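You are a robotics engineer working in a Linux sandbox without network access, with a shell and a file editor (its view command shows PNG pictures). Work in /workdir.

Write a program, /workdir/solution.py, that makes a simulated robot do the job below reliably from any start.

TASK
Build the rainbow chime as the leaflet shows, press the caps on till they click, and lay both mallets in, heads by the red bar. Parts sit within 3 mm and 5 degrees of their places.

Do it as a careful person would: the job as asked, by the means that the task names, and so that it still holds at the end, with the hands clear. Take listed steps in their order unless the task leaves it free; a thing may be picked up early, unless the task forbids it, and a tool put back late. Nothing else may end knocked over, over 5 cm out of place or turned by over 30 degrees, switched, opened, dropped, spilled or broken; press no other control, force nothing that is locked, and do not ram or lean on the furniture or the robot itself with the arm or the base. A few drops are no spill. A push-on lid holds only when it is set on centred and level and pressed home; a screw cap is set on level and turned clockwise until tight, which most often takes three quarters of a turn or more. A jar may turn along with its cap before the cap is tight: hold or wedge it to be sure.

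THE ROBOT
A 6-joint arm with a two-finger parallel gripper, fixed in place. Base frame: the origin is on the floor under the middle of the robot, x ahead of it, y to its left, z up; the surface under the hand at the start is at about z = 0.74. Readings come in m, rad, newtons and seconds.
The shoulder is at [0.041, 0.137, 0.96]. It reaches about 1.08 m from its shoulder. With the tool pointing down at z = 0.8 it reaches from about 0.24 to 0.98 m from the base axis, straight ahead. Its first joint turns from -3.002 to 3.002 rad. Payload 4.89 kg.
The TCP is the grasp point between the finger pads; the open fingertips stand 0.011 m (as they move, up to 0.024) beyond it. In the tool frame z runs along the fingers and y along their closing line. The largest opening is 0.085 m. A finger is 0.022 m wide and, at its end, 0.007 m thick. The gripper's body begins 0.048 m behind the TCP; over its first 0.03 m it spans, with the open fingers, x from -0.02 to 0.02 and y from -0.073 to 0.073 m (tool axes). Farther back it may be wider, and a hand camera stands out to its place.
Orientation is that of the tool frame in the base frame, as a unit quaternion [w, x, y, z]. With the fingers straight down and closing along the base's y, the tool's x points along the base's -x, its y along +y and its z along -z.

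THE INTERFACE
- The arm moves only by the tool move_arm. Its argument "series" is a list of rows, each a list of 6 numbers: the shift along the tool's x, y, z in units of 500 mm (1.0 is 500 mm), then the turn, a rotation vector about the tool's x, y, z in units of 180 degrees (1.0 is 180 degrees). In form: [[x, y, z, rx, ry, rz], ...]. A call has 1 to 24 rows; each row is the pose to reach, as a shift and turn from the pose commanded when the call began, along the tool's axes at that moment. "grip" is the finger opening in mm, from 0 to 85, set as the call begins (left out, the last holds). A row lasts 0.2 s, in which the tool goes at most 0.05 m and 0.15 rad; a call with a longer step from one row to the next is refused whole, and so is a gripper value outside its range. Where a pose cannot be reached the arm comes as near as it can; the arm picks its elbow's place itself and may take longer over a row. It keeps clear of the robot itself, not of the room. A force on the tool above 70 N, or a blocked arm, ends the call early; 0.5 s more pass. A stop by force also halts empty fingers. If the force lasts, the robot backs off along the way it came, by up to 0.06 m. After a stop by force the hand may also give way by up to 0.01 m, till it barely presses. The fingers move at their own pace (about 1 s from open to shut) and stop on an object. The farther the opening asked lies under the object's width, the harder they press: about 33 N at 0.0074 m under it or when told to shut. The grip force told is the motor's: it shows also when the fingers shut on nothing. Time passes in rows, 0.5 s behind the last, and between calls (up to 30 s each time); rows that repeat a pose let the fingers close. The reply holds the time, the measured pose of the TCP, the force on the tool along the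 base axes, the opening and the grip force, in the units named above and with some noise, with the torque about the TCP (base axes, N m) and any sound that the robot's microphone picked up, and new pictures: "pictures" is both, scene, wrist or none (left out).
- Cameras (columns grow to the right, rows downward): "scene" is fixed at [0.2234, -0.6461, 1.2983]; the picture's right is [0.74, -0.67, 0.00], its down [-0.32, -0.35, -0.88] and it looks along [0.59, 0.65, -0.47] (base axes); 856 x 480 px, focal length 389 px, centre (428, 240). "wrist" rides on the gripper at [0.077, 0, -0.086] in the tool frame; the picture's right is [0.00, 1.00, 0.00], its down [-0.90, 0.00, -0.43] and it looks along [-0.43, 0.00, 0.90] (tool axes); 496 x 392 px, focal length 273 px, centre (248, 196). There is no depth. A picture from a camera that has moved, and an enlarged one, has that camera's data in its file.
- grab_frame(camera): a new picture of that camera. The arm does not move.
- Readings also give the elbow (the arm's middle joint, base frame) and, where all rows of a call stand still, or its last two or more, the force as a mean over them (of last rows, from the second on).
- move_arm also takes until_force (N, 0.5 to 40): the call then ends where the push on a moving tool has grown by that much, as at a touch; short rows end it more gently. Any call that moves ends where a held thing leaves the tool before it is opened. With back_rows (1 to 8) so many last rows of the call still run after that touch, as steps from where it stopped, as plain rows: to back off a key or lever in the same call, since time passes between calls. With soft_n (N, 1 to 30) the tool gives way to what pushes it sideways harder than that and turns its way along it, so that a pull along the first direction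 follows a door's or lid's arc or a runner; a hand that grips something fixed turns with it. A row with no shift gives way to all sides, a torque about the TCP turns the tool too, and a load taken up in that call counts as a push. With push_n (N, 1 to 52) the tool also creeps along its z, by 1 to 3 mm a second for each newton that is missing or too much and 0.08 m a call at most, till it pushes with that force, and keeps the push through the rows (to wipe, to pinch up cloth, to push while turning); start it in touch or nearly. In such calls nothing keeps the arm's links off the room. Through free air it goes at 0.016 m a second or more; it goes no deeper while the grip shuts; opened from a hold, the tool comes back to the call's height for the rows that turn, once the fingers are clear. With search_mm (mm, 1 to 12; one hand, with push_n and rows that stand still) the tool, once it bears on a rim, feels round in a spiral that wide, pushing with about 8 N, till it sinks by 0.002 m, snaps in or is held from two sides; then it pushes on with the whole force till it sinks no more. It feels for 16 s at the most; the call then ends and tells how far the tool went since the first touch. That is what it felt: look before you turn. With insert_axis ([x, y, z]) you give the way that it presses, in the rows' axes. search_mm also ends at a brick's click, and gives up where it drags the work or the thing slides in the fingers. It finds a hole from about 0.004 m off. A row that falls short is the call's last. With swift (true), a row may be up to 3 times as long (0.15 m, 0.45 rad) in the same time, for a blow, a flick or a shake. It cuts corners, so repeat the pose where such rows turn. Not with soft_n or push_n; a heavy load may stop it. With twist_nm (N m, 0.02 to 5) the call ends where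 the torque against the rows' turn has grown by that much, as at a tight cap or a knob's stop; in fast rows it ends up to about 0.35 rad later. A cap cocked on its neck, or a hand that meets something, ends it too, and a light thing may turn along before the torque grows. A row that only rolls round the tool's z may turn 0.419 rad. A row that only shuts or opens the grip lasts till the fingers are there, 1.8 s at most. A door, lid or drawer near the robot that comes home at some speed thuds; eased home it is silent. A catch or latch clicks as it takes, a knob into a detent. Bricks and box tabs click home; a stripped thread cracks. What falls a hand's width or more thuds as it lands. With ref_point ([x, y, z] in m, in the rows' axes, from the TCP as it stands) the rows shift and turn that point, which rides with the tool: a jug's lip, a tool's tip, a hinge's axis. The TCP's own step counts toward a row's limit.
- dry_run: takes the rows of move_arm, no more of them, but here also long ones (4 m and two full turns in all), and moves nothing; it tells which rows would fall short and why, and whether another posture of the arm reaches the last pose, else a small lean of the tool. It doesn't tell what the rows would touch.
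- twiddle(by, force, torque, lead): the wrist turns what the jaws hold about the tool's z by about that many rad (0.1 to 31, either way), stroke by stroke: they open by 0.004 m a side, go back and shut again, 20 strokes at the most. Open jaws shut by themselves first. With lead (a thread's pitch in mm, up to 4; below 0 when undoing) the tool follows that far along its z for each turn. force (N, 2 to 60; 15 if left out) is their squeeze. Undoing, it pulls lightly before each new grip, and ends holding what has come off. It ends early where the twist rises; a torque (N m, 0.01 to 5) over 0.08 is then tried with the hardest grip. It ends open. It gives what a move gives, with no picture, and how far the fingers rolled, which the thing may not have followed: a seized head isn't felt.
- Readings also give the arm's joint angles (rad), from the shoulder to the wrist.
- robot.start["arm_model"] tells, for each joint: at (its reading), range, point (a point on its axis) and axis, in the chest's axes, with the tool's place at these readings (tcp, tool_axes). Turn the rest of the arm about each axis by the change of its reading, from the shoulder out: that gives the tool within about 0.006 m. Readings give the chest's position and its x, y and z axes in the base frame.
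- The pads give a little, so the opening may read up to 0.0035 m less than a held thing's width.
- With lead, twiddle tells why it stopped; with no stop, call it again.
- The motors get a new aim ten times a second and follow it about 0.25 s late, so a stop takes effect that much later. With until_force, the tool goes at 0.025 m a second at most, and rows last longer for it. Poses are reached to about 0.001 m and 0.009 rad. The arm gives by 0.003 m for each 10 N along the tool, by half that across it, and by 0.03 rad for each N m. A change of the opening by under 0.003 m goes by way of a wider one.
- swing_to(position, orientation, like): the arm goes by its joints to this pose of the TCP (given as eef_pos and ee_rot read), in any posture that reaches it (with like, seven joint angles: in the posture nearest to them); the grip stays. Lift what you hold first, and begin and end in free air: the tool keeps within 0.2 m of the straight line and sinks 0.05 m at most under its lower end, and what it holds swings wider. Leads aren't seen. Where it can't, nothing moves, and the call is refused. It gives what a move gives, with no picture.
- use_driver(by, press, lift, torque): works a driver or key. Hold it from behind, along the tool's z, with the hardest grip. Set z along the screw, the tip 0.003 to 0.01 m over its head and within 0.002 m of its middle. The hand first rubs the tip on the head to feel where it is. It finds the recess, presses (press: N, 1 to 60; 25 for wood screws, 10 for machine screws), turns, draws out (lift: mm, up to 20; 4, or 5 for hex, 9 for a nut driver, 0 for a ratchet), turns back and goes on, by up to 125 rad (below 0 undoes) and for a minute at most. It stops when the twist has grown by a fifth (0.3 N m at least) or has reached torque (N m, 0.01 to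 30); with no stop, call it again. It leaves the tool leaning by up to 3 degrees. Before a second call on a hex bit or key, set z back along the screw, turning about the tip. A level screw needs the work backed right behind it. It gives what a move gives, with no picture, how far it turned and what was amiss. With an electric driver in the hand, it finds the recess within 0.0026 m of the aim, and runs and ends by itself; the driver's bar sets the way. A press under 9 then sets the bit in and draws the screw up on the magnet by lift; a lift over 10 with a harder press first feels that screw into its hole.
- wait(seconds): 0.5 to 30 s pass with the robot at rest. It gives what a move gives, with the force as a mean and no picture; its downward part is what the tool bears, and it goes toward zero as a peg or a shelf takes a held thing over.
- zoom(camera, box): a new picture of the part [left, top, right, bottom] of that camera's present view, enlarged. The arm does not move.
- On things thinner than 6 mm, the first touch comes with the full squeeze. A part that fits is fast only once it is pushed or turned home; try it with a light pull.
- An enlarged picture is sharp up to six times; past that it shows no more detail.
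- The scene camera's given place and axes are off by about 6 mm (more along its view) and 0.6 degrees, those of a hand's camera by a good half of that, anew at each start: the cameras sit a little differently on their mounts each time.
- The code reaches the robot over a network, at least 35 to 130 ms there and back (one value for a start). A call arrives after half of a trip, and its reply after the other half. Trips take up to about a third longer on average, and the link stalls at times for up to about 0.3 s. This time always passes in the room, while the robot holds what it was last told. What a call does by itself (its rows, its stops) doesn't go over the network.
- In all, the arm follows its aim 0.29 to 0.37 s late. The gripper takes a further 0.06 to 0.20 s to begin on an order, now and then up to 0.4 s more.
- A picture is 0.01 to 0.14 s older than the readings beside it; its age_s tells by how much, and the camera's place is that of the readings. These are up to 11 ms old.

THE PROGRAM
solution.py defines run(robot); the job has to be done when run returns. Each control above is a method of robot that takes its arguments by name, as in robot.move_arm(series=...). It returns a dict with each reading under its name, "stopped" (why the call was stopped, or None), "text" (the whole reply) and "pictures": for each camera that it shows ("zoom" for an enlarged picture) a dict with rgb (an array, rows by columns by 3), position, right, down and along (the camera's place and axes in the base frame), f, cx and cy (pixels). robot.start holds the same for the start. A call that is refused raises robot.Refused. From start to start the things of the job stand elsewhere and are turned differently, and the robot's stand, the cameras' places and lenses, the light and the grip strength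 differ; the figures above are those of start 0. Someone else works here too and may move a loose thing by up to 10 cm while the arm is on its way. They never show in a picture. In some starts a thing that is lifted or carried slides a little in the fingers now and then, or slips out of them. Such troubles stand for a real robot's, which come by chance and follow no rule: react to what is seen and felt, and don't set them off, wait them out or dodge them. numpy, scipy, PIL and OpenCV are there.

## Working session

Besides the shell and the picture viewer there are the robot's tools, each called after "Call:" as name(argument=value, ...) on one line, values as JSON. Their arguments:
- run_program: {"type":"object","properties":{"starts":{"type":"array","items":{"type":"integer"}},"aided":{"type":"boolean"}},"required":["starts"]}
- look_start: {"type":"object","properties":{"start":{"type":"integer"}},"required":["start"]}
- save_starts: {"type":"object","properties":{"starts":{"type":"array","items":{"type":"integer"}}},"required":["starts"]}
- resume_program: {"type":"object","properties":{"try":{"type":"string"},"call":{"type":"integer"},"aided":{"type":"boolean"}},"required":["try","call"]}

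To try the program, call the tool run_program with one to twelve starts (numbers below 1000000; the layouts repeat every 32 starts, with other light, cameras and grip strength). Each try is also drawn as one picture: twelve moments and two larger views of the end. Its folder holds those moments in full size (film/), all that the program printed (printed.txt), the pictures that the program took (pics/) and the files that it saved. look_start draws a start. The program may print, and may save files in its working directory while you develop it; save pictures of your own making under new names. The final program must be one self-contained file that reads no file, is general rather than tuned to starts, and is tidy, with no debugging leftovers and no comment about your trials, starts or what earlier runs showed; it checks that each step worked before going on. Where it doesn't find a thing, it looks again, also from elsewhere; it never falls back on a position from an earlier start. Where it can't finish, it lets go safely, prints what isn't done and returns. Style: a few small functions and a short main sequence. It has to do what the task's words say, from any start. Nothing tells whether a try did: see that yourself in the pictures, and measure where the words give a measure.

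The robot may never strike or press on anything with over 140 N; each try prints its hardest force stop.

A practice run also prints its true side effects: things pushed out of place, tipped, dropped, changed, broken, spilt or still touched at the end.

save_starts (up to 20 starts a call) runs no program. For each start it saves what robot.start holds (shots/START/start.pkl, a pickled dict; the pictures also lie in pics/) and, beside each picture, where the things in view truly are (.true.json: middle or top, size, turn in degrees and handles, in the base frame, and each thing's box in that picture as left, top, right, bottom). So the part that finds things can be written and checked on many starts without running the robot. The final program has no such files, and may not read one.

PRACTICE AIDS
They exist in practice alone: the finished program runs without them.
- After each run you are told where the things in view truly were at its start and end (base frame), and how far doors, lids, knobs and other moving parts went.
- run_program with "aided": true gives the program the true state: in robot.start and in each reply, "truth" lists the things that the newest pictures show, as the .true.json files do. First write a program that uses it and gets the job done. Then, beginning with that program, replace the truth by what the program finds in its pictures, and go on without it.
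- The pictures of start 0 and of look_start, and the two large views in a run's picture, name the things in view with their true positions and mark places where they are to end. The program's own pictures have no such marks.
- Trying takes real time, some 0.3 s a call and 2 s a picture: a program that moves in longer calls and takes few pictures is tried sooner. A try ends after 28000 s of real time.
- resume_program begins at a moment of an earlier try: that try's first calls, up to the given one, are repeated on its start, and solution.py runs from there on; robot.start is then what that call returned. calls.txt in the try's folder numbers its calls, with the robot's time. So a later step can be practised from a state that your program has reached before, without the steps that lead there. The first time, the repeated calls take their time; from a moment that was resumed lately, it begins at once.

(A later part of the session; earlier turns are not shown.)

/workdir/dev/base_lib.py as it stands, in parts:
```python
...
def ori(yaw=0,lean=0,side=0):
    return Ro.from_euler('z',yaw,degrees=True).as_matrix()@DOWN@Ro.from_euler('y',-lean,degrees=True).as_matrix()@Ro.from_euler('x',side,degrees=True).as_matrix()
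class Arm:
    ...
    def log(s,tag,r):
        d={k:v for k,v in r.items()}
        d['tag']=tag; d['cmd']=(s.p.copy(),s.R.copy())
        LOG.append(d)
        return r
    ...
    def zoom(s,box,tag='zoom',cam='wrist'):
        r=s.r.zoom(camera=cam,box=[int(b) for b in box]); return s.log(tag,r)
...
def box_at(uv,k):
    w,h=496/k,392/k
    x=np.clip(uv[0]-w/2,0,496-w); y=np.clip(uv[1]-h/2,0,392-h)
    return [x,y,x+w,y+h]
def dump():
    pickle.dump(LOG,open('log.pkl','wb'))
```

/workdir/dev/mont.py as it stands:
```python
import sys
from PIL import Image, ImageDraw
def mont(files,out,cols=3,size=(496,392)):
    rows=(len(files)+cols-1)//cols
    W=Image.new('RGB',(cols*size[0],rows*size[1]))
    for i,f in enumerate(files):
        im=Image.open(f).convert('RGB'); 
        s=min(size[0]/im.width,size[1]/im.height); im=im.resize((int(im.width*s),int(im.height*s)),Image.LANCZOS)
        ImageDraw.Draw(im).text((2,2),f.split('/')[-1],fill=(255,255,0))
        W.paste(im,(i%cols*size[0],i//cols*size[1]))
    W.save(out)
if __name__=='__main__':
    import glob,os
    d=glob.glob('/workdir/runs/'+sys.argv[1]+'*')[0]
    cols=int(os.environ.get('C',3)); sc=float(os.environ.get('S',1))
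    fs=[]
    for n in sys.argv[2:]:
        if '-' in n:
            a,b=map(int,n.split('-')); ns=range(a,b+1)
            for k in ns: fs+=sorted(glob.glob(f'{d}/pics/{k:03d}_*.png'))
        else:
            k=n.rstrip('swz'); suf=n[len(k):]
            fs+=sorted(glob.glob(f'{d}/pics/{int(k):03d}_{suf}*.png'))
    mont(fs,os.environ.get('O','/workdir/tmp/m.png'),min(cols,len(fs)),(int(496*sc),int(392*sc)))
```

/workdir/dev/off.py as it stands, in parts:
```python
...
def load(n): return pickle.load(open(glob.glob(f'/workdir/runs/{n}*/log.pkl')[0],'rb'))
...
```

Call:
run_program(starts=[0,1,2,3,4,5,8,9,11,12,13,14], aided=true)

```text
start 0: the program ran to its end; ended at 22 s after 10 calls; force stops 0; side effects: none; picture: runs/006_start0/film.png
truly, at the start (base frame, m): chime base middle [0.759, 0.169, 0.769], turned -98.0 degrees; cork strip middle [0.721, -0.058, 0.754], turned -5.0 degrees; cork strip middle [0.717, -0.105, 0.754], turned -5.0 degrees; red chime bar middle [0.803, 0.462, 0.754], turned -87.0 degrees; orange chime bar middle [0.653, 0.455, 0.754], turned -87.0 degrees; yellow chime bar middle [0.903, 0.467, 0.754], turned -87.0 degrees; green chime bar middle [0.703, 0.458, 0.754], turned -87.0 degrees; teal chime bar middle [0.604, 0.453, 0.754], turned -87.0 degrees; blue chime bar middle [0.853, 0.465, 0.754], turned -87.0 degrees; purple chime bar middle [0.753, 0.46, 0.754], turned -87.0 degrees; mallet cradle middle [0.63, -0.289, 0.754], turned 133.0 degrees; mallet cradle middle [0.924, -0.261, 0.754], turned -45.0 degrees; chime mallet middle [0.538, 0.16, 0.764], turned -95.0 degrees; chime mallet middle [0.574, 0.157, 0.764], turned -95.0 degrees; pin cap middle [0.883, -0.149, 0.747], turned 121.0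 degrees; pin cap middle [0.846, -0.322, 0.747], turned 119.0 degrees
truly, at the end (base frame, m): chime base middle [0.759, 0.169, 0.769], turned -98.0 degrees; cork strip middle [0.721, -0.058, 0.754], turned -5.0 degrees; cork strip middle [0.717, -0.105, 0.754], turned -5.0 degrees; red chime bar middle [0.803, 0.462, 0.754], turned -87.0 degrees; orange chime bar middle [0.653, 0.455, 0.754], turned -87.0 degrees; green chime bar middle [0.703, 0.458, 0.754], turned -87.0 degrees; teal chime bar middle [0.604, 0.453, 0.754], turned -87.0 degrees; blue chime bar middle [0.853, 0.465, 0.754], turned -87.0 degrees; purple chime bar middle [0.753, 0.46, 0.754], turned -87.0 degrees; mallet cradle middle [0.63, -0.289, 0.754], turned 133.0 degrees; mallet cradle middle [0.924, -0.261, 0.754], turned -45.0 degrees; chime mallet middle [0.538, 0.16, 0.764], turned -95.0 degrees; chime mallet middle [0.574, 0.157, 0.764], turned -95.0 degrees; pin cap middle [0.883, -0.149, 0.747], turned 121.0 degrees; pin cap middle [0.846, -0.322, 0.747], turned 119.0 degrees; pin cap middle [0.743, -0.203, 0.747], turned -116.0 degrees

start 1: the program ran to its end; ended at 18 s after 8 calls; force stops 0; side effects: none; picture: runs/006_start1/film.png
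truly, at the start (base frame, m): chime base middle [0.766, 0.028, 0.769], turned -86.0 degrees; cork strip middle [0.723, -0.177, 0.754], turned 1.0 degrees; cork strip middle [0.724, -0.224, 0.754], turned 1.0 degrees; red chime bar middle [0.764, 0.316, 0.754], turned -104.0 degrees; orange chime bar middle [0.618, 0.351, 0.754], turned -104.0 degrees; yellow chime bar middle [0.861, 0.292, 0.754], turned -104.0 degrees; green chime bar middle [0.667, 0.34, 0.754], turned -104.0 degrees; teal chime bar middle [0.57, 0.363, 0.754], turned -104.0 degrees; blue chime bar middle [0.813, 0.304, 0.754], turned -104.0 degrees; purple chime bar middle [0.716, 0.328, 0.754], turned -104.0 degrees; mallet cradle middle [0.859, -0.352, 0.754], turned 50.0 degrees; mallet cradle middle [0.746, -0.461, 0.754], turned 47.0 degrees; chime mallet middle [0.564, -0.002, 0.764], turned -86.0 degrees; chime mallet middle [0.601, 0.0, 0.764], turned -86.0 degrees; pin cap middle [0.86, -0.288, 0.747], turned 79.0 degrees; pin cap middle [0.854, -0.415, 0.747], turned -147.0 degrees
truly, at the end (base frame, m): chime base middle [0.766, 0.028, 0.769], turned -86.0 degrees; cork strip middle [0.723, -0.177, 0.754], turned 1.0 degrees; cork strip middle [0.724, -0.224, 0.754], turned 1.0 degrees; orange chime bar middle [0.618, 0.351, 0.754], turned -104.0 degrees; teal chime bar middle [0.57, 0.363, 0.754], turned -104.0 degrees; mallet cradle middle [0.859, -0.352, 0.754], turned 50.0 degrees; mallet cradle middle [0.746, -0.461, 0.754], turned 47.0 degrees; chime mallet middle [0.564, -0.002, 0.764], turned -86.0 degrees; chime mallet middle [0.601, 0.0, 0.764], turned -86.0 degrees; pin cap middle [0.86, -0.288, 0.747], turned 79.0 degrees; pin cap middle [0.854, -0.415, 0.747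], turned -147.0 degrees; pin cap middle [0.679, -0.289, 0.747], turned 136.0 degrees; pin cap middle [0.752, -0.407, 0.747], turned -115.0 degrees; pin cap middle [0.753, -0.296, 0.747], turned 165.0 degrees; pin cap middle [0.526, -0.394, 0.747], turned 66.0 degrees; pin cap middle [0.584, -0.348, 0.747], turned 45.0 degrees

start 2: the program ran to its end; ended at 19 s after 8 calls; force stops 0; side effects: none; picture: runs/006_start2/film.png
truly, at the start (base frame, m): chime base middle [0.769, 0.124, 0.769], turned 88.0 degrees; cork strip middle [0.739, -0.109, 0.754], turned 12.0 degrees; cork strip middle [0.749, -0.155, 0.754], turned 12.0 degrees; red chime bar middle [0.802, 0.398, 0.754], turned -82.0 degrees; orange chime bar middle [0.654, 0.377, 0.754], turned -82.0 degrees; yellow chime bar middle [0.901, 0.412, 0.754], turned -82.0 degrees; green chime bar middle [0.703, 0.384, 0.754], turned -82.0 degrees; teal chime bar middle [0.604, 0.37, 0.754], turned -82.0 degrees; blue chime bar middle [0.852, 0.405, 0.754], turned -82.0 degrees; purple chime bar middle [0.753, 0.391, 0.754], turned -82.0 degrees; mallet cradle middle [0.573, -0.274, 0.754], turned 39.0 degrees; mallet cradle middle [0.806, -0.347, 0.754], turned 22.0 degrees; chime mallet middle [0.58, 0.135, 0.764], turned -89.0 degrees; chime mallet middle [0.616, 0.136, 0.764], turned -89.0 degrees; pin cap middle [0.767, -0.23, 0.747], turned 61.0 degrees; pin cap middle [0.76, -0.278, 0.747], turned 97.0 degrees
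truly, at the end (base frame, m): chime base middle [0.769, 0.124, 0.769], turned 88.0 degrees; cork strip middle [0.739, -0.109, 0.754], turned 12.0 degrees; cork strip middle [0.749, -0.155, 0.754], turned 12.0 degrees; red chime bar middle [0.802, 0.398, 0.754], turned -82.0 degrees; orange chime bar middle [0.654, 0.377, 0.754], turned -82.0 degrees; yellow chime bar middle [0.901, 0.412, 0.754], turned -82.0 degrees; green chime bar middle [0.703, 0.384, 0.754], turned -82.0 degrees; teal chime bar middle [0.604, 0.37, 0.754], turned -82.0 degrees; blue chime bar middle [0.852, 0.405, 0.754], turned -82.0 degrees; purple chime bar middle [0.753, 0.391, 0.754], turned -82.0 degrees; mallet cradle middle [0.573, -0.274, 0.754], turned 39.0 degrees; mallet cradle middle [0.806, -0.347, 0.754], turned 22.0 degrees; chime mallet middle [0.58, 0.135, 0.764], turned -89.0 degrees; chime mallet middle [0.616, 0.136, 0.764], turned -89.0 degrees; pin cap middle [0.951, -0.249, 0.747], turned 132.0 degrees; pin cap middle [1.001, -0.279, 0.747], turned 166.0 degrees

start 3: the program ran to its end; ended at 20 s after 8 calls; force stops 0; side effects: none; picture: runs/006_start3/film.png
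truly, at the start (base frame, m): chime base middle [0.725, 0.091, 0.769], turned -89.0 degrees; cork strip middle [0.684, -0.113, 0.754], turned 1.0 degrees; cork strip middle [0.685, -0.16, 0.754], turned 1.0 degrees; red chime bar middle [0.775, 0.4, 0.754], turned -97.0 degrees; orange chime bar middle [0.626, 0.418, 0.754], turned -97.0 degrees; yellow chime bar middle [0.874, 0.389, 0.754], turned -97.0 degrees; green chime bar middle [0.676, 0.412, 0.754], turned -97.0 degrees; teal chime bar middle [0.576, 0.423, 0.754], turned -97.0 degrees; blue chime bar middle [0.825, 0.395, 0.754], turned -97.0 degrees; purple chime bar middle [0.725, 0.406, 0.754], turned -97.0 degrees; mallet cradle middle [0.514, -0.178, 0.754], turned -175.0 degrees; mallet cradle middle [0.637, -0.279, 0.754], turned -121.0 degrees; chime mallet middle [0.496, 0.104, 0.764], turned -98.0 degrees; chime mallet middle [0.532, 0.099, 0.764], turned -98.0 degrees; pin cap middle [0.871, -0.076, 0.747], turned 119.0 degrees; pin cap middle [0.874, -0.188, 0.747], turned 67.0 degrees
truly, at the end (base frame, m): chime base middle [0.725, 0.091, 0.769], turned -89.0 degrees; cork strip middle [0.684, -0.113, 0.754], turned 1.0 degrees; cork strip middle [0.685, -0.16, 0.754], turned 1.0 degrees; red chime bar middle [0.775, 0.4, 0.754], turned -97.0 degrees; orange chime bar middle [0.626, 0.418, 0.754], turned -97.0 degrees; yellow chime bar middle [0.874, 0.389, 0.754], turned -97.0 degrees; green chime bar middle [0.676, 0.412, 0.754], turned -97.0 degrees; teal chime bar middle [0.576, 0.423, 0.754], turned -97.0 degrees; blue chime bar middle [0.825, 0.395, 0.754], turned -97.0 degrees; purple chime bar middle [0.725, 0.406, 0.754], turned -97.0 degrees; mallet cradle middle [0.514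, -0.178, 0.754], turned -175.0 degrees; mallet cradle middle [0.637, -0.279, 0.754], turned -121.0 degrees; chime mallet middle [0.496, 0.104, 0.764], turned -98.0 degrees; chime mallet middle [0.532, 0.099, 0.764], turned -98.0 degrees; pin cap middle [0.871, -0.076, 0.747], turned 119.0 degrees; pin cap middle [0.973, -0.155, 0.747], turned -113.0 degrees

start 4: the program ran to its end; ended at 18 s after 8 calls; force stops 0; side effects: none; picture: runs/006_start4/film.png
truly, at the start (base frame, m): chime base middle [0.721, 0.092, 0.769], turned -80.0 degrees; cork strip middle [0.676, -0.125, 0.754], turned 6.0 degrees; cork strip middle [0.68, -0.172, 0.754], turned 6.0 degrees; red chime bar middle [0.719, 0.399, 0.754], turned -90.0 degrees; orange chime bar middle [0.569, 0.399, 0.754], turned -90.0 degrees; yellow chime bar middle [0.819, 0.399, 0.754], turned -90.0 degrees; green chime bar middle [0.619, 0.399, 0.754], turned -90.0 degrees; teal chime bar middle [0.519, 0.399, 0.754], turned -90.0 degrees; blue chime bar middle [0.769, 0.399, 0.754], turned -90.0 degrees; purple chime bar middle [0.669, 0.399, 0.754], turned -90.0 degrees; mallet cradle middle [0.601, -0.357, 0.754], turned 55.0 degrees; mallet cradle middle [0.506, -0.271, 0.754], turned -160.0 degrees; chime mallet middle [0.484, 0.127, 0.764], turned -88.0 degrees; chime mallet middle [0.521, 0.128, 0.764], turned -88.0 degrees; pin cap middle [0.883, -0.146, 0.747], turned -56.0 degrees; pin cap middle [0.959, -0.299, 0.747], turned 148.0 degrees
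truly, at the end (base frame, m): chime base middle [0.721, 0.092, 0.769], turned -80.0 degrees; cork strip middle [0.676, -0.125, 0.754], turned 6.0 degrees; cork strip middle [0.68, -0.172, 0.754], turned 6.0 degrees; red chime bar middle [0.719, 0.399, 0.754], turned -90.0 degrees; orange chime bar middle [0.569, 0.399, 0.754], turned -90.0 degrees; yellow chime bar middle [0.819, 0.399, 0.754], turned -90.0 degrees; green chime bar middle [0.619, 0.399, 0.754], turned -90.0 degrees; teal chime bar middle [0.519, 0.399, 0.754], turned -90.0 degrees; blue chime bar middle [0.769, 0.399, 0.754], turned -90.0 degrees; purple chime bar middle [0.669, 0.399, 0.754], turned -90.0 degrees; mallet cradle middle [0.601, -0.357, 0.754], turned 55.0 degrees; mallet cradle middle [0.506, -0.271, 0.754], turned -160.0 degrees; chime mallet middle [0.484, 0.127, 0.764], turned -88.0 degrees; chime mallet middle [0.521, 0.128, 0.764], turned -88.0 degrees; pin cap middle [0.883, -0.146, 0.747], turned -56.0 degrees; pin cap middle [0.959, -0.299, 0.747], turned 148.0 degrees

start 5: the program ran to its end; ended at 21 s after 8 calls; force stops 0; side effects: none; picture: runs/006_start5/film.png
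truly, at the start (base frame, m): chime base middle [0.816, 0.118, 0.769], turned -80.0 degrees; cork strip middle [0.767, -0.115, 0.754], turned -3.0 degrees; cork strip middle [0.764, -0.162, 0.754], turned -3.0 degrees; red chime bar middle [0.825, 0.382, 0.754], turned -87.0 degrees; orange chime bar middle [0.675, 0.374, 0.754], turned -87.0 degrees; yellow chime bar middle [0.925, 0.387, 0.754], turned -87.0 degrees; green chime bar middle [0.725, 0.377, 0.754], turned -87.0 degrees; teal chime bar middle [0.625, 0.372, 0.754], turned -87.0 degrees; blue chime bar middle [0.875, 0.384, 0.754], turned -87.0 degrees; purple chime bar middle [0.775, 0.379, 0.754], turned -87.0 degrees; mallet cradle middle [0.566, -0.081, 0.754], turned -10.0 degrees; mallet cradle middle [1.042, -0.268, 0.754], turned 11.0 degrees; chime mallet middle [0.605, 0.114, 0.764], turned -87.0 degrees; chime mallet middle [0.642, 0.116, 0.764], turned -87.0 degrees; pin cap middle [0.871, -0.333, 0.747], turned 60.0 degrees; pin cap middle [0.901, -0.276, 0.747], turned -67.0 degrees
truly, at the end (base frame, m): chime base middle [0.816, 0.118, 0.769], turned -80.0 degrees; cork strip middle [0.767, -0.115, 0.754], turned -3.0 degrees; cork strip middle [0.764, -0.162, 0.754], turned -3.0 degrees; red chime bar middle [0.825, 0.382, 0.754], turned -87.0 degrees; orange chime bar middle [0.675, 0.374, 0.754], turned -87.0 degrees; yellow chime bar middle [0.925, 0.387, 0.754], turned -87.0 degrees; green chime bar middle [0.725, 0.377, 0.754], turned -87.0 degrees; teal chime bar middle [0.625, 0.372, 0.754], turned -87.0 degrees; blue chime bar middle [0.875, 0.384, 0.754], turned -87.0 degrees; purple chime bar middle [0.775, 0.379, 0.754], turned -87.0 degrees; mallet cradle middle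 [0.566, -0.081, 0.754], turned -10.0 degrees; mallet cradle middle [1.042, -0.268, 0.754], turned 11.0 degrees; chime mallet middle [0.605, 0.114, 0.764], turned -87.0 degrees; chime mallet middle [0.642, 0.116, 0.764], turned -87.0 degrees; pin cap middle [0.979, -0.189, 0.747], turned -33.0 degrees; pin cap middle [0.871, -0.333, 0.747], turned 60.0 degrees

start 8: the program ran to its end; ended at 21 s after 8 calls; force stops 0; side effects: none; picture: runs/006_start8/film.png
truly, at the start (base frame, m): chime base middle [0.738, 0.124, 0.769], turned -92.0 degrees; cork strip middle [0.66, -0.116, 0.754], turned 0.0 degrees; cork strip middle [0.661, -0.163, 0.754], turned 0.0 degrees; red chime bar middle [0.705, 0.408, 0.754], turned -98.0 degrees; orange chime bar middle [0.556, 0.429, 0.754], turned -98.0 degrees; yellow chime bar middle [0.804, 0.394, 0.754], turned -98.0 degrees; green chime bar middle [0.606, 0.422, 0.754], turned -98.0 degrees; teal chime bar middle [0.507, 0.436, 0.754], turned -98.0 degrees; blue chime bar middle [0.754, 0.401, 0.754], turned -98.0 degrees; purple chime bar middle [0.655, 0.415, 0.754], turned -98.0 degrees; mallet cradle middle [0.54, -0.265, 0.754], turned 175.0 degrees; mallet cradle middle [0.587, -0.25, 0.754], turned 173.0 degrees; chime mallet middle [0.486, 0.02, 0.764], turned -83.0 degrees; chime mallet middle [0.522, 0.024, 0.764], turned -83.0 degrees; bar rest middle [0.655, 0.415, 0.745], turned -8.0 degrees; white petal middle [0.6, 0.736, 0.792], turned -90.0 degrees
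truly, at the end (base frame, m): chime base middle [0.738, 0.124, 0.769], turned -92.0 degrees; cork strip middle [0.66, -0.116, 0.754], turned 0.0 degrees; cork strip middle [0.661, -0.163, 0.754], turned 0.0 degrees; yellow chime bar middle [0.804, 0.394, 0.754], turned -98.0 degrees; teal chime bar middle [0.507, 0.436, 0.754], turned -98.0 degrees; mallet cradle middle [0.54, -0.265, 0.754], turned 175.0 degrees; mallet cradle middle [0.587, -0.25, 0.754], turned 173.0 degrees; chime mallet middle [0.486, 0.02, 0.764], turned -83.0 degrees; chime mallet middle [0.522, 0.024, 0.764], turned -83.0 degrees; strip rest middle [0.66, -0.139, 0.745], turned -90.0 degrees; mallet rest middle [0.505, 0.014, 0.754], turned -83.0 degrees; leaflet middle [1.0, 0.026, 0.873], turned -85.0 degrees

start 9: the program ran to its end; ended at 18 s after 8 calls; force stops 0; side effects: none; picture: runs/006_start9/film.png
truly, at the start (base frame, m): chime base middle [0.788, -0.06, 0.769], turned -91.0 degrees; cork strip middle [0.762, -0.267, 0.754], turned 0.0 degrees; cork strip middle [0.762, -0.314, 0.754], turned 0.0 degrees; red chime bar middle [0.848, 0.23, 0.754], turned -106.0 degrees; orange chime bar middle [0.704, 0.272, 0.754], turned -106.0 degrees; yellow chime bar middle [0.944, 0.203, 0.754], turned -106.0 degrees; green chime bar middle [0.752, 0.258, 0.754], turned -106.0 degrees; teal chime bar middle [0.656, 0.285, 0.754], turned -106.0 degrees; blue chime bar middle [0.896, 0.217, 0.754], turned -106.0 degrees; purple chime bar middle [0.8, 0.244, 0.754], turned -106.0 degrees; mallet cradle middle [0.634, -0.366, 0.754], turned 73.0 degrees; mallet cradle middle [0.715, -0.447, 0.754], turned 119.0 degrees; chime mallet middle [0.581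, -0.027, 0.764], turned -91.0 degrees; chime mallet middle [0.618, -0.027, 0.764], turned -91.0 degrees; pin cap middle [0.889, -0.392, 0.747], turned -19.0 degrees; pin cap middle [1.0, -0.464, 0.747], turned 172.0 degrees
truly, at the end (base frame, m): chime base middle [0.788, -0.06, 0.769], turned -91.0 degrees; cork strip middle [0.762, -0.267, 0.754], turned 0.0 degrees; cork strip middle [0.762, -0.314, 0.754], turned 0.0 degrees; orange chime bar middle [0.704, 0.272, 0.754], turned -106.0 degrees; yellow chime bar middle [0.944, 0.203, 0.754], turned -106.0 degrees; teal chime bar middle [0.656, 0.285, 0.754], turned -106.0 degrees; blue chime bar middle [0.896, 0.217, 0.754], turned -106.0 degrees; mallet cradle middle [0.634, -0.366, 0.754], turned 73.0 degrees; mallet cradle middle [0.715, -0.447, 0.754], turned 119.0 degrees; chime mallet middle [0.581, -0.027, 0.764], turned -91.0 degrees; chime mallet middle [0.618, -0.027, 0.764], turned -91.0 degrees; pin cap middle [0.889, -0.392, 0.747], turned -19.0 degrees; pin cap middle [1.0, -0.464, 0.747], turned 172.0 degrees; pin cap middle [0.928, -0.4, 0.747], turned 148.0 degrees; pin cap middle [0.867, -0.431, 0.747], turned 46.0 degrees; pin cap middle [0.83, -0.368, 0.747], turned 80.0 degrees

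start 11: the program ran to its end; ended at 19 s after 8 calls; force stops 0; side effects: none; picture: runs/006_start11/film.png
truly, at the start (base frame, m): chime base middle [0.839, 0.114, 0.769], turned 89.0 degrees; cork strip middle [0.812, -0.117, 0.754], turned 0.0 degrees; cork strip middle [0.812, -0.164, 0.754], turned 0.0 degrees; red chime bar middle [0.853, 0.417, 0.754], turned -99.0 degrees; orange chime bar middle [0.705, 0.44, 0.754], turned -99.0 degrees; yellow chime bar middle [0.952, 0.403, 0.754], turned -99.0 degrees; green chime bar middle [0.754, 0.432, 0.754], turned -99.0 degrees; teal chime bar middle [0.655, 0.447, 0.754], turned -99.0 degrees; blue chime bar middle [0.902, 0.41, 0.754], turned -99.0 degrees; purple chime bar middle [0.804, 0.425, 0.754], turned -99.0 degrees; mallet cradle middle [0.667, -0.052, 0.754], turned 88.0 degrees; mallet cradle middle [0.719, -0.297, 0.754], turned 134.0 degrees; chime mallet middle [0.642, 0.126, 0.764], turned -90.0 degrees; chime mallet middle [0.679, 0.126, 0.764], turned -90.0 degrees; pin cap middle [0.881, -0.25, 0.747], turned 173.0 degrees; pin cap middle [0.884, -0.215, 0.747], turned 53.0 degrees
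truly, at the end (base frame, m): chime base middle [0.839, 0.114, 0.769], turned 89.0 degrees; cork strip middle [0.812, -0.117, 0.754], turned 0.0 degrees; cork strip middle [0.812, -0.164, 0.754], turned 0.0 degrees; red chime bar middle [0.853, 0.417, 0.754], turned -99.0 degrees; orange chime bar middle [0.705, 0.44, 0.754], turned -99.0 degrees; yellow chime bar middle [0.952, 0.403, 0.754], turned -99.0 degrees; green chime bar middle [0.754, 0.432, 0.754], turned -99.0 degrees; teal chime bar middle [0.655, 0.447, 0.754], turned -99.0 degrees; blue chime bar middle [0.902, 0.41, 0.754], turned -99.0 degrees; purple chime bar middle [0.804, 0.425, 0.754], turned -99.0 degrees; mallet cradle middle [0.667, -0.052, 0.754], turned 88.0 degrees; mallet cradle middle [0.719, -0.297, 0.754], turned 134.0 degrees; chime mallet middle [0.642, 0.126, 0.764], turned -90.0 degrees; chime mallet middle [0.679, 0.126, 0.764], turned -90.0 degrees; pin cap middle [0.884, -0.215, 0.747], turned 53.0 degrees; pin cap middle [0.723, -0.228, 0.747], turned 131.0 degrees

start 12: the program ran to its end; ended at 18 s after 8 calls; force stops 0; side effects: none; picture: runs/006_start12/film.png
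truly, at the start (base frame, m): chime base middle [0.853, 0.004, 0.769], turned -92.0 degrees; cork strip middle [0.786, -0.219, 0.754], turned 1.0 degrees; cork strip middle [0.787, -0.266, 0.754], turned 1.0 degrees; red chime bar middle [0.814, 0.258, 0.754], turned -79.0 degrees; orange chime bar middle [0.667, 0.23, 0.754], turned -79.0 degrees; yellow chime bar middle [0.912, 0.277, 0.754], turned -79.0 degrees; green chime bar middle [0.716, 0.239, 0.754], turned -79.0 degrees; teal chime bar middle [0.618, 0.22, 0.754], turned -79.0 degrees; blue chime bar middle [0.863, 0.268, 0.754], turned -79.0 degrees; purple chime bar middle [0.765, 0.249, 0.754], turned -79.0 degrees; mallet cradle middle [0.708, -0.45, 0.754], turned 165.0 degrees; mallet cradle middle [0.643, -0.329, 0.754], turned 173.0 degrees; chime mallet middle [0.653, 0.032, 0.764], turned -83.0 degrees; chime mallet middle [0.689, 0.037, 0.764], turned -83.0 degrees; pin cap middle [0.856, -0.352, 0.747], turned 89.0 degrees; pin cap middle [0.957, -0.364, 0.747], turned 106.0 degrees
truly, at the end (base frame, m): chime base middle [0.853, 0.004, 0.769], turned -92.0 degrees; cork strip middle [0.786, -0.219, 0.754], turned 1.0 degrees; cork strip middle [0.787, -0.266, 0.754], turned 1.0 degrees; red chime bar middle [0.814, 0.258, 0.754], turned -79.0 degrees; orange chime bar middle [0.667, 0.23, 0.754], turned -79.0 degrees; yellow chime bar middle [0.912, 0.277, 0.754], turned -79.0 degrees; green chime bar middle [0.716, 0.239, 0.754], turned -79.0 degrees; teal chime bar middle [0.618, 0.22, 0.754], turned -79.0 degrees; blue chime bar middle [0.863, 0.268, 0.754], turned -79.0 degrees; purple chime bar middle [0.765, 0.249, 0.754], turned -79.0 degrees; mallet cradle middle [0.708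, -0.45, 0.754], turned 165.0 degrees; mallet cradle middle [0.643, -0.329, 0.754], turned 173.0 degrees; chime mallet middle [0.653, 0.032, 0.764], turned -83.0 degrees; chime mallet middle [0.689, 0.037, 0.764], turned -83.0 degrees; pin cap middle [0.957, -0.364, 0.747], turned 106.0 degrees; pin cap middle [0.981, -0.329, 0.747], turned 105.0 degrees

start 13: the program ran to its end; ended at 18 s after 8 calls; force stops 0; side effects: none; picture: runs/006_start13/film.png
truly, at the start (base frame, m): chime base middle [0.696, -0.023, 0.769], turned -92.0 degrees; cork strip middle [0.633, -0.235, 0.754], turned -2.0 degrees; cork strip middle [0.631, -0.282, 0.754], turned -2.0 degrees; red chime bar middle [0.742, 0.296, 0.754], turned -80.0 degrees; orange chime bar middle [0.595, 0.269, 0.754], turned -80.0 degrees; yellow chime bar middle [0.841, 0.313, 0.754], turned -80.0 degrees; green chime bar middle [0.644, 0.278, 0.754], turned -80.0 degrees; teal chime bar middle [0.545, 0.26, 0.754], turned -80.0 degrees; blue chime bar middle [0.791, 0.304, 0.754], turned -80.0 degrees; purple chime bar middle [0.693, 0.287, 0.754], turned -80.0 degrees; mallet cradle middle [0.571, -0.464, 0.754], turned 69.0 degrees; mallet cradle middle [0.589, -0.393, 0.754], turned -97.0 degrees; chime mallet middle [0.506, 0.037, 0.764], turned -90.0 degrees; chime mallet middle [0.543, 0.037, 0.764], turned -90.0 degrees; pin cap middle [0.824, -0.361, 0.747], turned -122.0 degrees; pin cap middle [0.922, -0.28, 0.747], turned -45.0 degrees
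truly, at the end (base frame, m): chime base middle [0.696, -0.023, 0.769], turned -92.0 degrees; cork strip middle [0.633, -0.235, 0.754], turned -2.0 degrees; cork strip middle [0.631, -0.282, 0.754], turned -2.0 degrees; red chime bar middle [0.742, 0.296, 0.754], turned -80.0 degrees; orange chime bar middle [0.595, 0.269, 0.754], turned -80.0 degrees; yellow chime bar middle [0.841, 0.313, 0.754], turned -80.0 degrees; green chime bar middle [0.644, 0.278, 0.754], turned -80.0 degrees; teal chime bar middle [0.545, 0.26, 0.754], turned -80.0 degrees; blue chime bar middle [0.791, 0.304, 0.754], turned -80.0 degrees; purple chime bar middle [0.693, 0.287, 0.754], turned -80.0 degrees; mallet cradle middle [0.571, -0.464, 0.754], turned 69.0 degrees; mallet cradle middle [0.589, -0.393, 0.754], turned -97.0 degrees; chime mallet middle [0.506, 0.037, 0.764], turned -90.0 degrees; chime mallet middle [0.543, 0.037, 0.764], turned -90.0 degrees; pin cap middle [0.824, -0.361, 0.747], turned -122.0 degrees; pin cap middle [0.922, -0.28, 0.747], turned -45.0 degrees

start 14: the program ran to its end; ended at 19 s after 8 calls; force stops 0; side effects: none; picture: runs/006_start14/film.png
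truly, at the start (base frame, m): chime base middle [0.892, 0.017, 0.769], turned -96.0 degrees; cork strip middle [0.846, -0.193, 0.754], turned 4.0 degrees; cork strip middle [0.849, -0.24, 0.754], turned 4.0 degrees; red chime bar middle [0.86, 0.32, 0.754], turned -79.0 degrees; orange chime bar middle [0.713, 0.29, 0.754], turned -79.0 degrees; yellow chime bar middle [0.958, 0.34, 0.754], turned -79.0 degrees; green chime bar middle [0.762, 0.3, 0.754], turned -79.0 degrees; teal chime bar middle [0.664, 0.28, 0.754], turned -79.0 degrees; blue chime bar middle [0.909, 0.33, 0.754], turned -79.0 degrees; purple chime bar middle [0.811, 0.31, 0.754], turned -79.0 degrees; mallet cradle middle [0.836, -0.426, 0.754], turned -180.0 degrees; mallet cradle middle [0.641, -0.471, 0.754], turned -165.0 degrees; chime mallet middle [0.645, 0.055, 0.764], turned -88.0 degrees; chime mallet middle [0.681, 0.056, 0.764], turned -88.0 degrees; pin cap middle [1.0, -0.327, 0.747], turned 33.0 degrees; pin cap middle [0.975, -0.426, 0.747], turned 127.0 degrees
truly, at the end (base frame, m): chime base middle [0.892, 0.017, 0.769], turned -96.0 degrees; cork strip middle [0.846, -0.193, 0.754], turned 4.0 degrees; cork strip middle [0.849, -0.24, 0.754], turned 4.0 degrees; red chime bar middle [0.86, 0.32, 0.754], turned -79.0 degrees; orange chime bar middle [0.713, 0.29, 0.754], turned -79.0 degrees; yellow chime bar middle [0.958, 0.34, 0.754], turned -79.0 degrees; green chime bar middle [0.762, 0.3, 0.754], turned -79.0 degrees; teal chime bar middle [0.664, 0.28, 0.754], turned -79.0 degrees; blue chime bar middle [0.909, 0.33, 0.754], turned -79.0 degrees; purple chime bar middle [0.811, 0.31, 0.754], turned -79.0 degrees; mallet cradle middle [0.836, -0.426, 0.754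], turned -180.0 degrees; mallet cradle middle [0.641, -0.471, 0.754], turned -165.0 degrees; chime mallet middle [0.645, 0.055, 0.764], turned -88.0 degrees; chime mallet middle [0.681, 0.056, 0.764], turned -88.0 degrees; pin cap middle [1.0, -0.327, 0.747], turned 33.0 degrees; strip rest middle [0.848, -0.216, 0.745], turned -86.0 degrees
```

```bash
cd /workdir; ls runs; python3 dev/mont.py 006 1-30
```

```text
002_start0
003_start0
004_start0
005_start0
006_start0
006_start1
006_start11
006_start12
006_start13
006_start14
006_start2
006_start3
006_start4
006_start5
006_start8
006_start9
```

View /workdir/tmp/m.png

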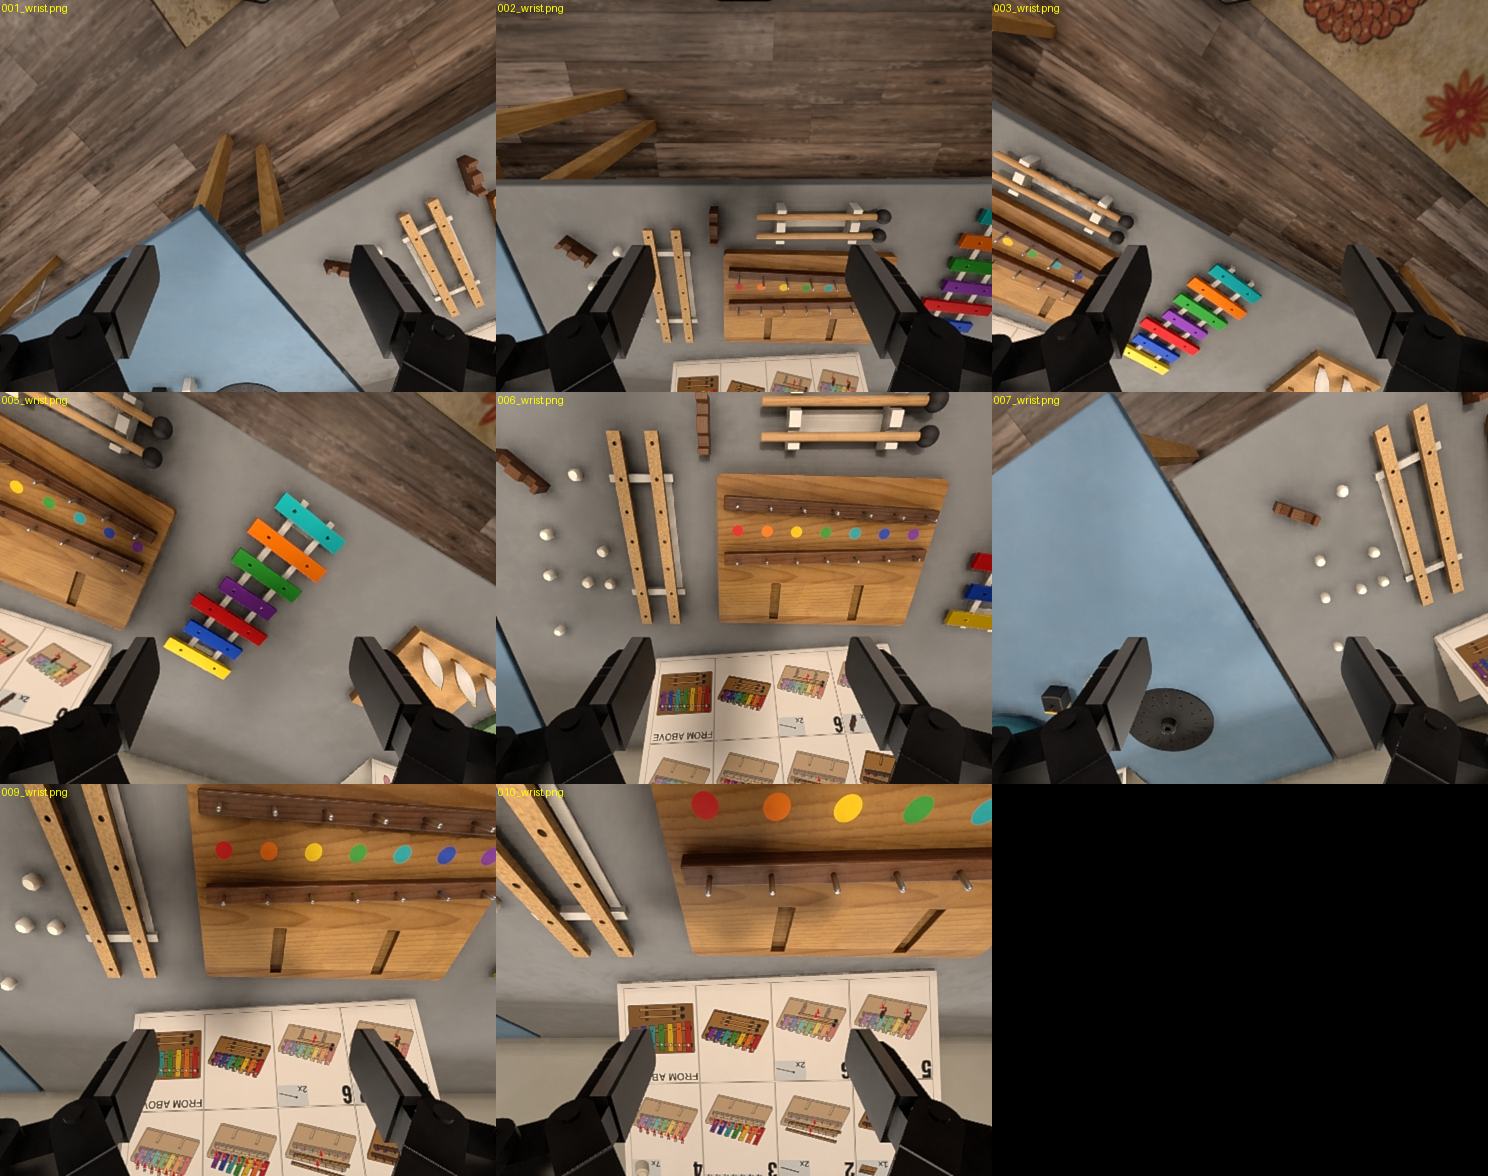

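```bash
cd /workdir; ls runs/006_start0/pics | grep png | tr '\n' ' '; python3 dev/mont.py 006_start0 11-14; python3 - <<'EOF'
import pickle,glob
for d in sorted(glob.glob('/workdir/runs/006*')):
    L=pickle.load(open(d+'/log.pkl','rb'))
    T={}
    for r in L:
        for t in r.get('truth',[]): T[(t['name'],tuple(t['centre']))]=t
    import math
    print(d[-7:],[(t['name'],t['centre'],t['size'],t['yaw']) for t in T.values() if t['name'] in('leaflet',) ], 'caps',sorted(round(math.hypot(*t['centre'][:2]),2) for t in T.values() if t['name']=='pin cap'))
print({t['name']:(t['size'],t['foot_top_z']) for r in pickle.load(open('/workdir/runs/006_start8/log.pkl','rb')) for t in r.get('truth',[]) if 'rest' in t['name']})
EOF
```

```text
000_scene.png 000_wrist.png 001_wrist.png 002_wrist.png 004_wrist.png 005_wrist.png 006_wrist.png 008_wrist.png 009_wrist.png 011_wrist.png 012_wrist.png 013_zoom.png _start0 [] caps [0.9, 0.91]
_start1 [] caps [0.91, 0.95]
start11 [] caps [0.76, 0.86, 0.91, 0.92, 1.02]
start12 [] caps [0.93, 0.99, 1.02, 1.03]
start13 [] caps [0.9, 0.96]
start14 [] caps [0.9, 0.92, 0.99, 1.05, 1.06]
_start2 [] caps [0.8, 0.81, 0.98, 1.04]
_start3 [] caps [0.64, 0.87, 0.89, 0.99]
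_start4 [] caps [0.76, 0.89, 1.0]
_start5 [] caps [0.93, 0.94, 1.0]
_start8 [] caps [0.72, 0.76, 0.8, 0.8, 0.84]
_start9 [] caps [0.97, 1.1]
{'bar rest': ([0.34, 0.06, 0.01], [0.74, 0.75]), 'mallet rest': ([0.134, 0.064, 0.028], [0.74, 0.767]), 'strip rest': ([0.085, 0.18, 0.01], [0.74, 0.75])}
```

View /workdir/tmp/m.png

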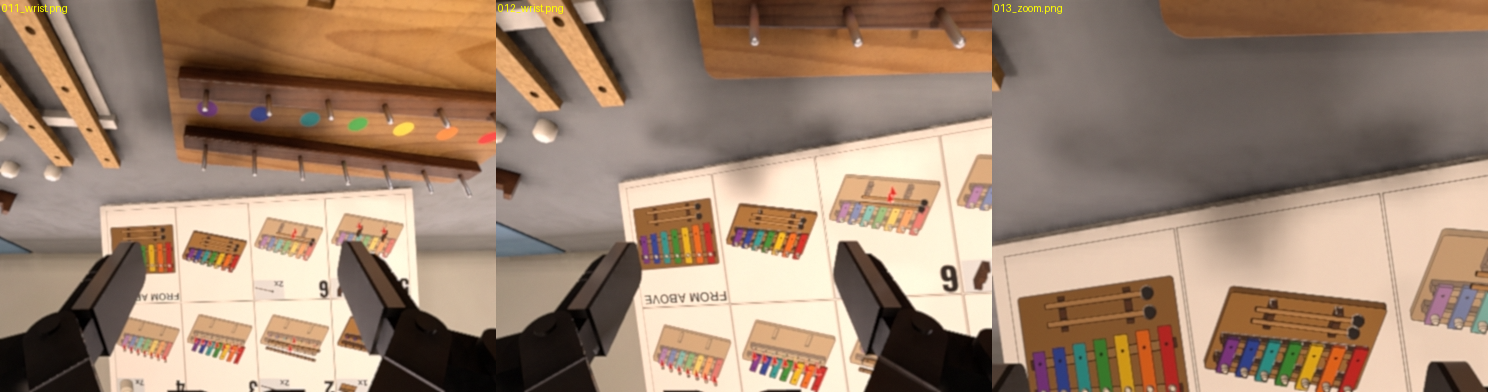

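```bash
cd /workdir; cat > tmp/t.py <<'EOF'
import cv2,numpy as np
im=cv2.imread('runs/002_start0/pics/005_zoom.png')
c=cv2.resize(im[170:395,345:590],None,fx=5,fy=5,interpolation=cv2.INTER_CUBIC)
cv2.imwrite('tmp/a.png',c)
# outline of the base in the panel -> homography
g=im.astype(int); m=((g.sum(-1)<480)).astype(np.uint8); m[:175]=0; m[:,:350]=0; m[:,585:]=0; m[390:]=0
m=cv2.morphologyEx(m,cv2.MORPH_OPEN,np.ones((5,5)))
n,lab,st,_=cv2.connectedComponentsWithStats(m); k=lab[320,380]
cs,_=cv2.findContours((lab==k).astype(np.uint8),cv2.RETR_EXTERNAL,cv2.CHAIN_APPROX_NONE); P=cs[0][:,0].astype(float)
q=np.array([[405,180],[581,236],[528,384],[355,318]],float); lines=[]
for i in range(4):
    a,b=q[i],q[(i+1)%4]; e=(b-a)/np.linalg.norm(b-a); t=(P-a)@e/np.linalg.norm(b-a); d=(P-a)@[e[1],-e[0]]
    s=P[(t>.1)&(t<.9)&(abs(d)<4)]; vx,vy,x,y=cv2.fitLine(s.astype(np.float32),cv2.DIST_HUBER,0,.01,.01).ravel()
    nn=np.array([e[1],-e[0]])*.5
    lines.append(np.cross([x+nn[0],y+nn[1],1],[x+vx+nn[0],y+vy+nn[1],1]))
C=np.array([np.cross(lines[i-1],lines[i]) for i in range(4)]); C=C[:,:2]/C[:,2:]; print(C)
S=4; dst=np.array([[10,10],[320,10],[320,240],[10,240]],np.float32)*S
H=cv2.getPerspectiveTransform(C.astype(np.float32),dst)
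o=cv2.warpPerspective(im,H,(330*S,250*S),flags=cv2.INTER_CUBIC)
for u in range(-150,151,10):
    o[600::4,(u+165)*S]=(255,255,0); cv2.putText(o,str(u),((u+165)*S-10,990),0,.35,(0,0,0))
for v in (-97,-131): o[(85-v)*S,::4]=(0,255,0)
for k in range(-3,4):
    for s in(1,-1): cv2.circle(o,(int((165+42*k)*S),int((85-s*(33.6-1.833*k))*S)),3,(0,255,0),-1)
cv2.imwrite('tmp/a.png',o)
EOF
python3 tmp/t.py
```

```text
[[405.20230816 179.13675338]
 [580.34956858 238.49459676]
 [526.21170648 383.86583402]
 [354.45648546 317.62549741]]
```

View /workdir/tmp/a.png

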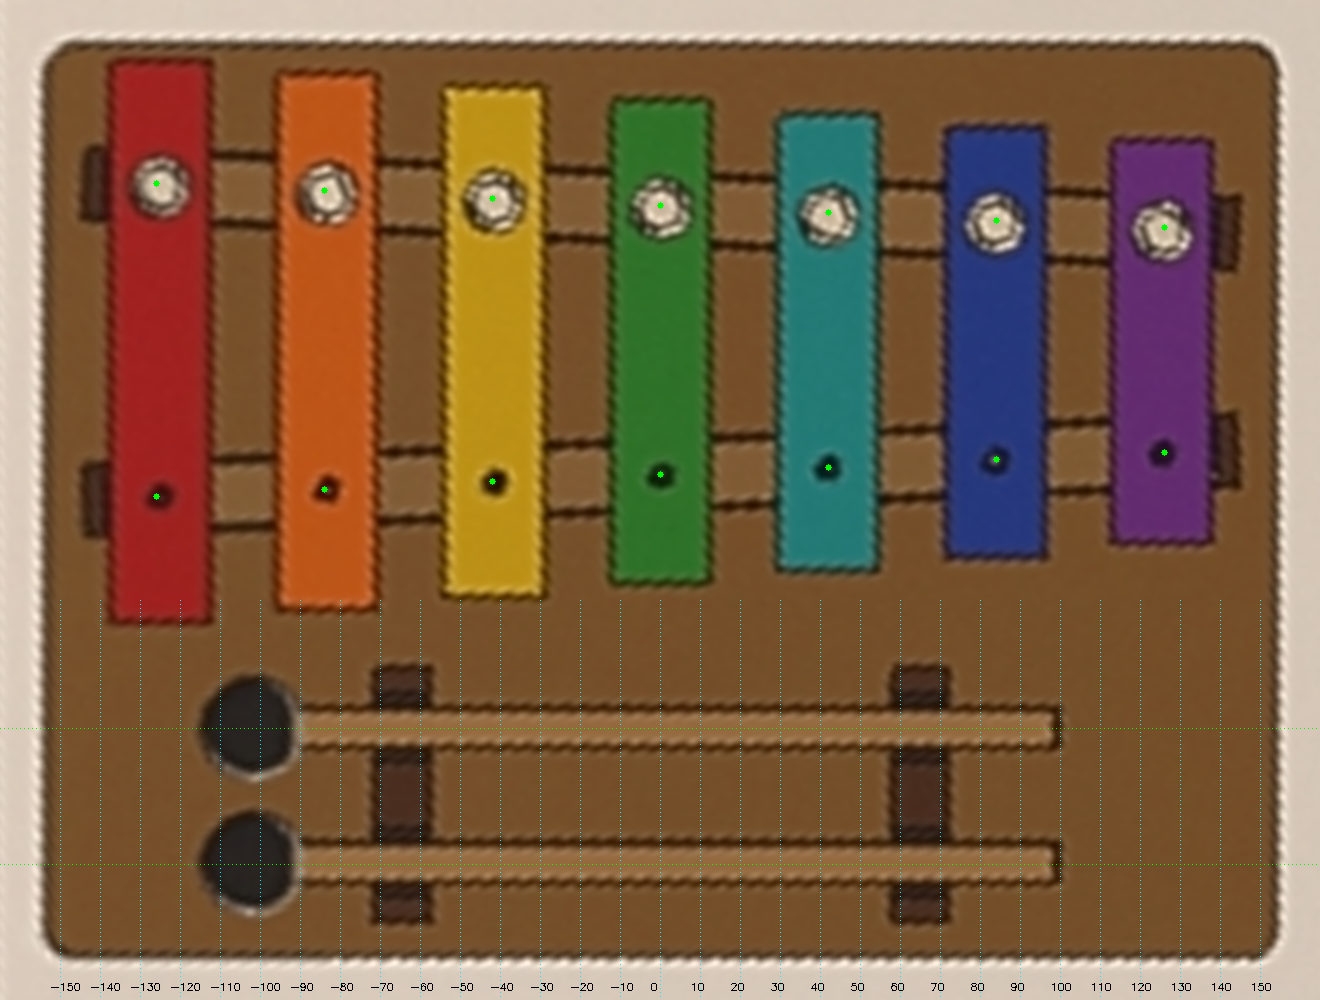

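```bash
cd /workdir; cat > dev/ex5.py <<'EOF'
def run(robot):
    a=Arm(robot); a.log('start',robot.start)
    o=np.array([0.7995,0.1644,0.7591])-[.0006,.0006,0]; U=ori(-98.171)@[-1,0,0]; V=np.cross([0,0,1],U); Zz=np.array([0,0,1.])
    B=lambda u,v,z: o+(u*U+v*V+z*Zz)*1e-3
    TB=0.7411
    def rep(tag,r):
        e=np.array(r['eef_pos'])
        extra={k:v for k,v in r.items() if k not in('stopped','text','clock','eef_pos','ee_rot','ft_force','moment','width','grip_force','joint angles','elbow','chest position','chest axes','truth','pictures',"joints allow a turn about the tool's z of")}
        print(f"{tag:10s} t {r['clock']} uvz",np.round(np.array([U,V,Zz])@(e-o)*1e3,1),'cmd err',np.round((e-a.p)*1e3,1),'F',r['ft_force'],'M',r['moment'],'w',r['width'],r['grip_force'],r['stopped'],extra or '')
    def go(p,R=None,tag='go',**k):
        r=a.go(p,R,tag=tag,**k); rep(tag,r)
        if r['stopped'] or 'push_n' in k or 'soft_n' in k: a.p=np.array(r['eef_pos'])
        return r
    def down(dz,f,step,tag='down',**k):
        return go(a.p-Zz*dz,tag=tag,step=step,until_force=f,**k)
    def pick(xy,yaw,tipz,op,tip,k=2):
        go([*xy,0.87],ori(yaw),grip=op)
        go([*xy,tipz+tip+.02],pictures='wrist')
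        go([*xy,tipz+tip],step=.005,hold=1,pictures='wrist')
        go(a.p,grip=0,tag='shut',pictures='wrist'); a.zoom(box_at((240,260),k))
        go([*xy,0.86],tag='lift',hold=2,pictures='wrist');a.zoom(box_at((240,260),k))
    def release(op):
        go(a.p,grip=op,tag='open',pictures='wrist'); go(a.p+Zz*.05,tag='up',pictures='both')
    try:
        # table touch with shut fingers
        go([.6,-.15,.9],ori(0),grip=16); go([.6,-.15,.775]); down(.012,3,.0005); down(.004,3,.0005); go(a.p+Zz*.1)
        go(a.p,grip=40);go([.6,-.15,.775]); down(.012,3,.0005); down(.004,3,.0005); go(a.p+Zz*.1)
        for xy,s in(((0.7208,-0.0582),1),((0.7168,-0.1051),-1)):
            pick(xy,-5,TB+.0115,30,.0235)
            R=ori(-98.171-s*2.5)
            go(B(0,s*33.6,100),R); go(B(0,s*33.6,25+35+s*4+3),pictures='wrist',hold=1,step=.02)
            down(.008,3,.0005); go(a.p,tag='still',hold=2,pictures='wrist')
            down(.016+s*.004,6,.002); down(.008,6,.0005); go(a.p,tag='still',hold=2,pictures='wrist')
            release(24)
        for xy,k in(((0.653,0.455),-2),((0.703,0.4577),0)):
            pick(xy,-87,TB+.009,36,.023)
            go(B(42*k,0,100),ori(-8.171)); go(B(42*k,0,22+39+3),pictures='wrist',hold=1,step=.02)
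            down(.008,3,.0005); go(a.p,tag='still',hold=2,pictures='wrist')
            down(.008,3,.0005);  down(.008,6,.0005); go(a.p,tag='still',hold=2,pictures='wrist')
            release(32)
        for xy,k in(((0.8454,-0.3222),0),((0.883,-0.149),-2)):
            pick(xy,0,TB+.003,30,.0235,5)
            go(B(42*k,33.6-1.833*k,100),ori(0)); go(B(42*k,33.6-1.833*k,26.5+39+3),pictures='wrist',hold=1,step=.02)
            down(.008,3,.0005); go(a.p,tag='still',hold=2,pictures='wrist')
            for i in range(3): down(.003,8,.0005); go(a.p,tag='still',hold=2)
            a.zoom(box_at((240,260),5))
            release(24)
        for xy,yaw,u in(((0.6296,-0.2885),43.3,65),((0.924,-0.261),45,-65)):
            pick(xy,yaw,TB+.012,30,.0235,2)
            go(B(u,-114.1,100),ori(-8.171)); go(B(u,-114.1,35.5+3),pictures='wrist',hold=1,step=.02)
            down(.006,3,.0005); go(a.p,tag='still',hold=2,pictures='wrist')
            for i in range(2): down(.004,8,.0005); go(a.p,tag='still',hold=2)
            release(24)
        for c,v in(((0.574,0.157),-97),((0.538,0.160),-131)):
            ax=ori(-94.6)@[-1,0,0]
            xy=np.array(c)-ax[:2]*.02
            pick(xy,-94.6,TB+.017,24,.0238,1.5)
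            go(B(-27.5,v,100),ori(-98.171)); go(B(-27.5,v,16.2-7.5+23.8+14),pictures='wrist',hold=1,step=.02)
            down(.010,3,.001); down(.008,3,.0005); go(a.p,tag='still',hold=2,pictures='wrist')
            release(20)
        go(B(0,-30,200),ori(-8),grip=85,pictures='both')
    finally: dump()
EOF
cat dev/base_lib.py dev/ex5.py > solution.py
```

```text
(no output)
```

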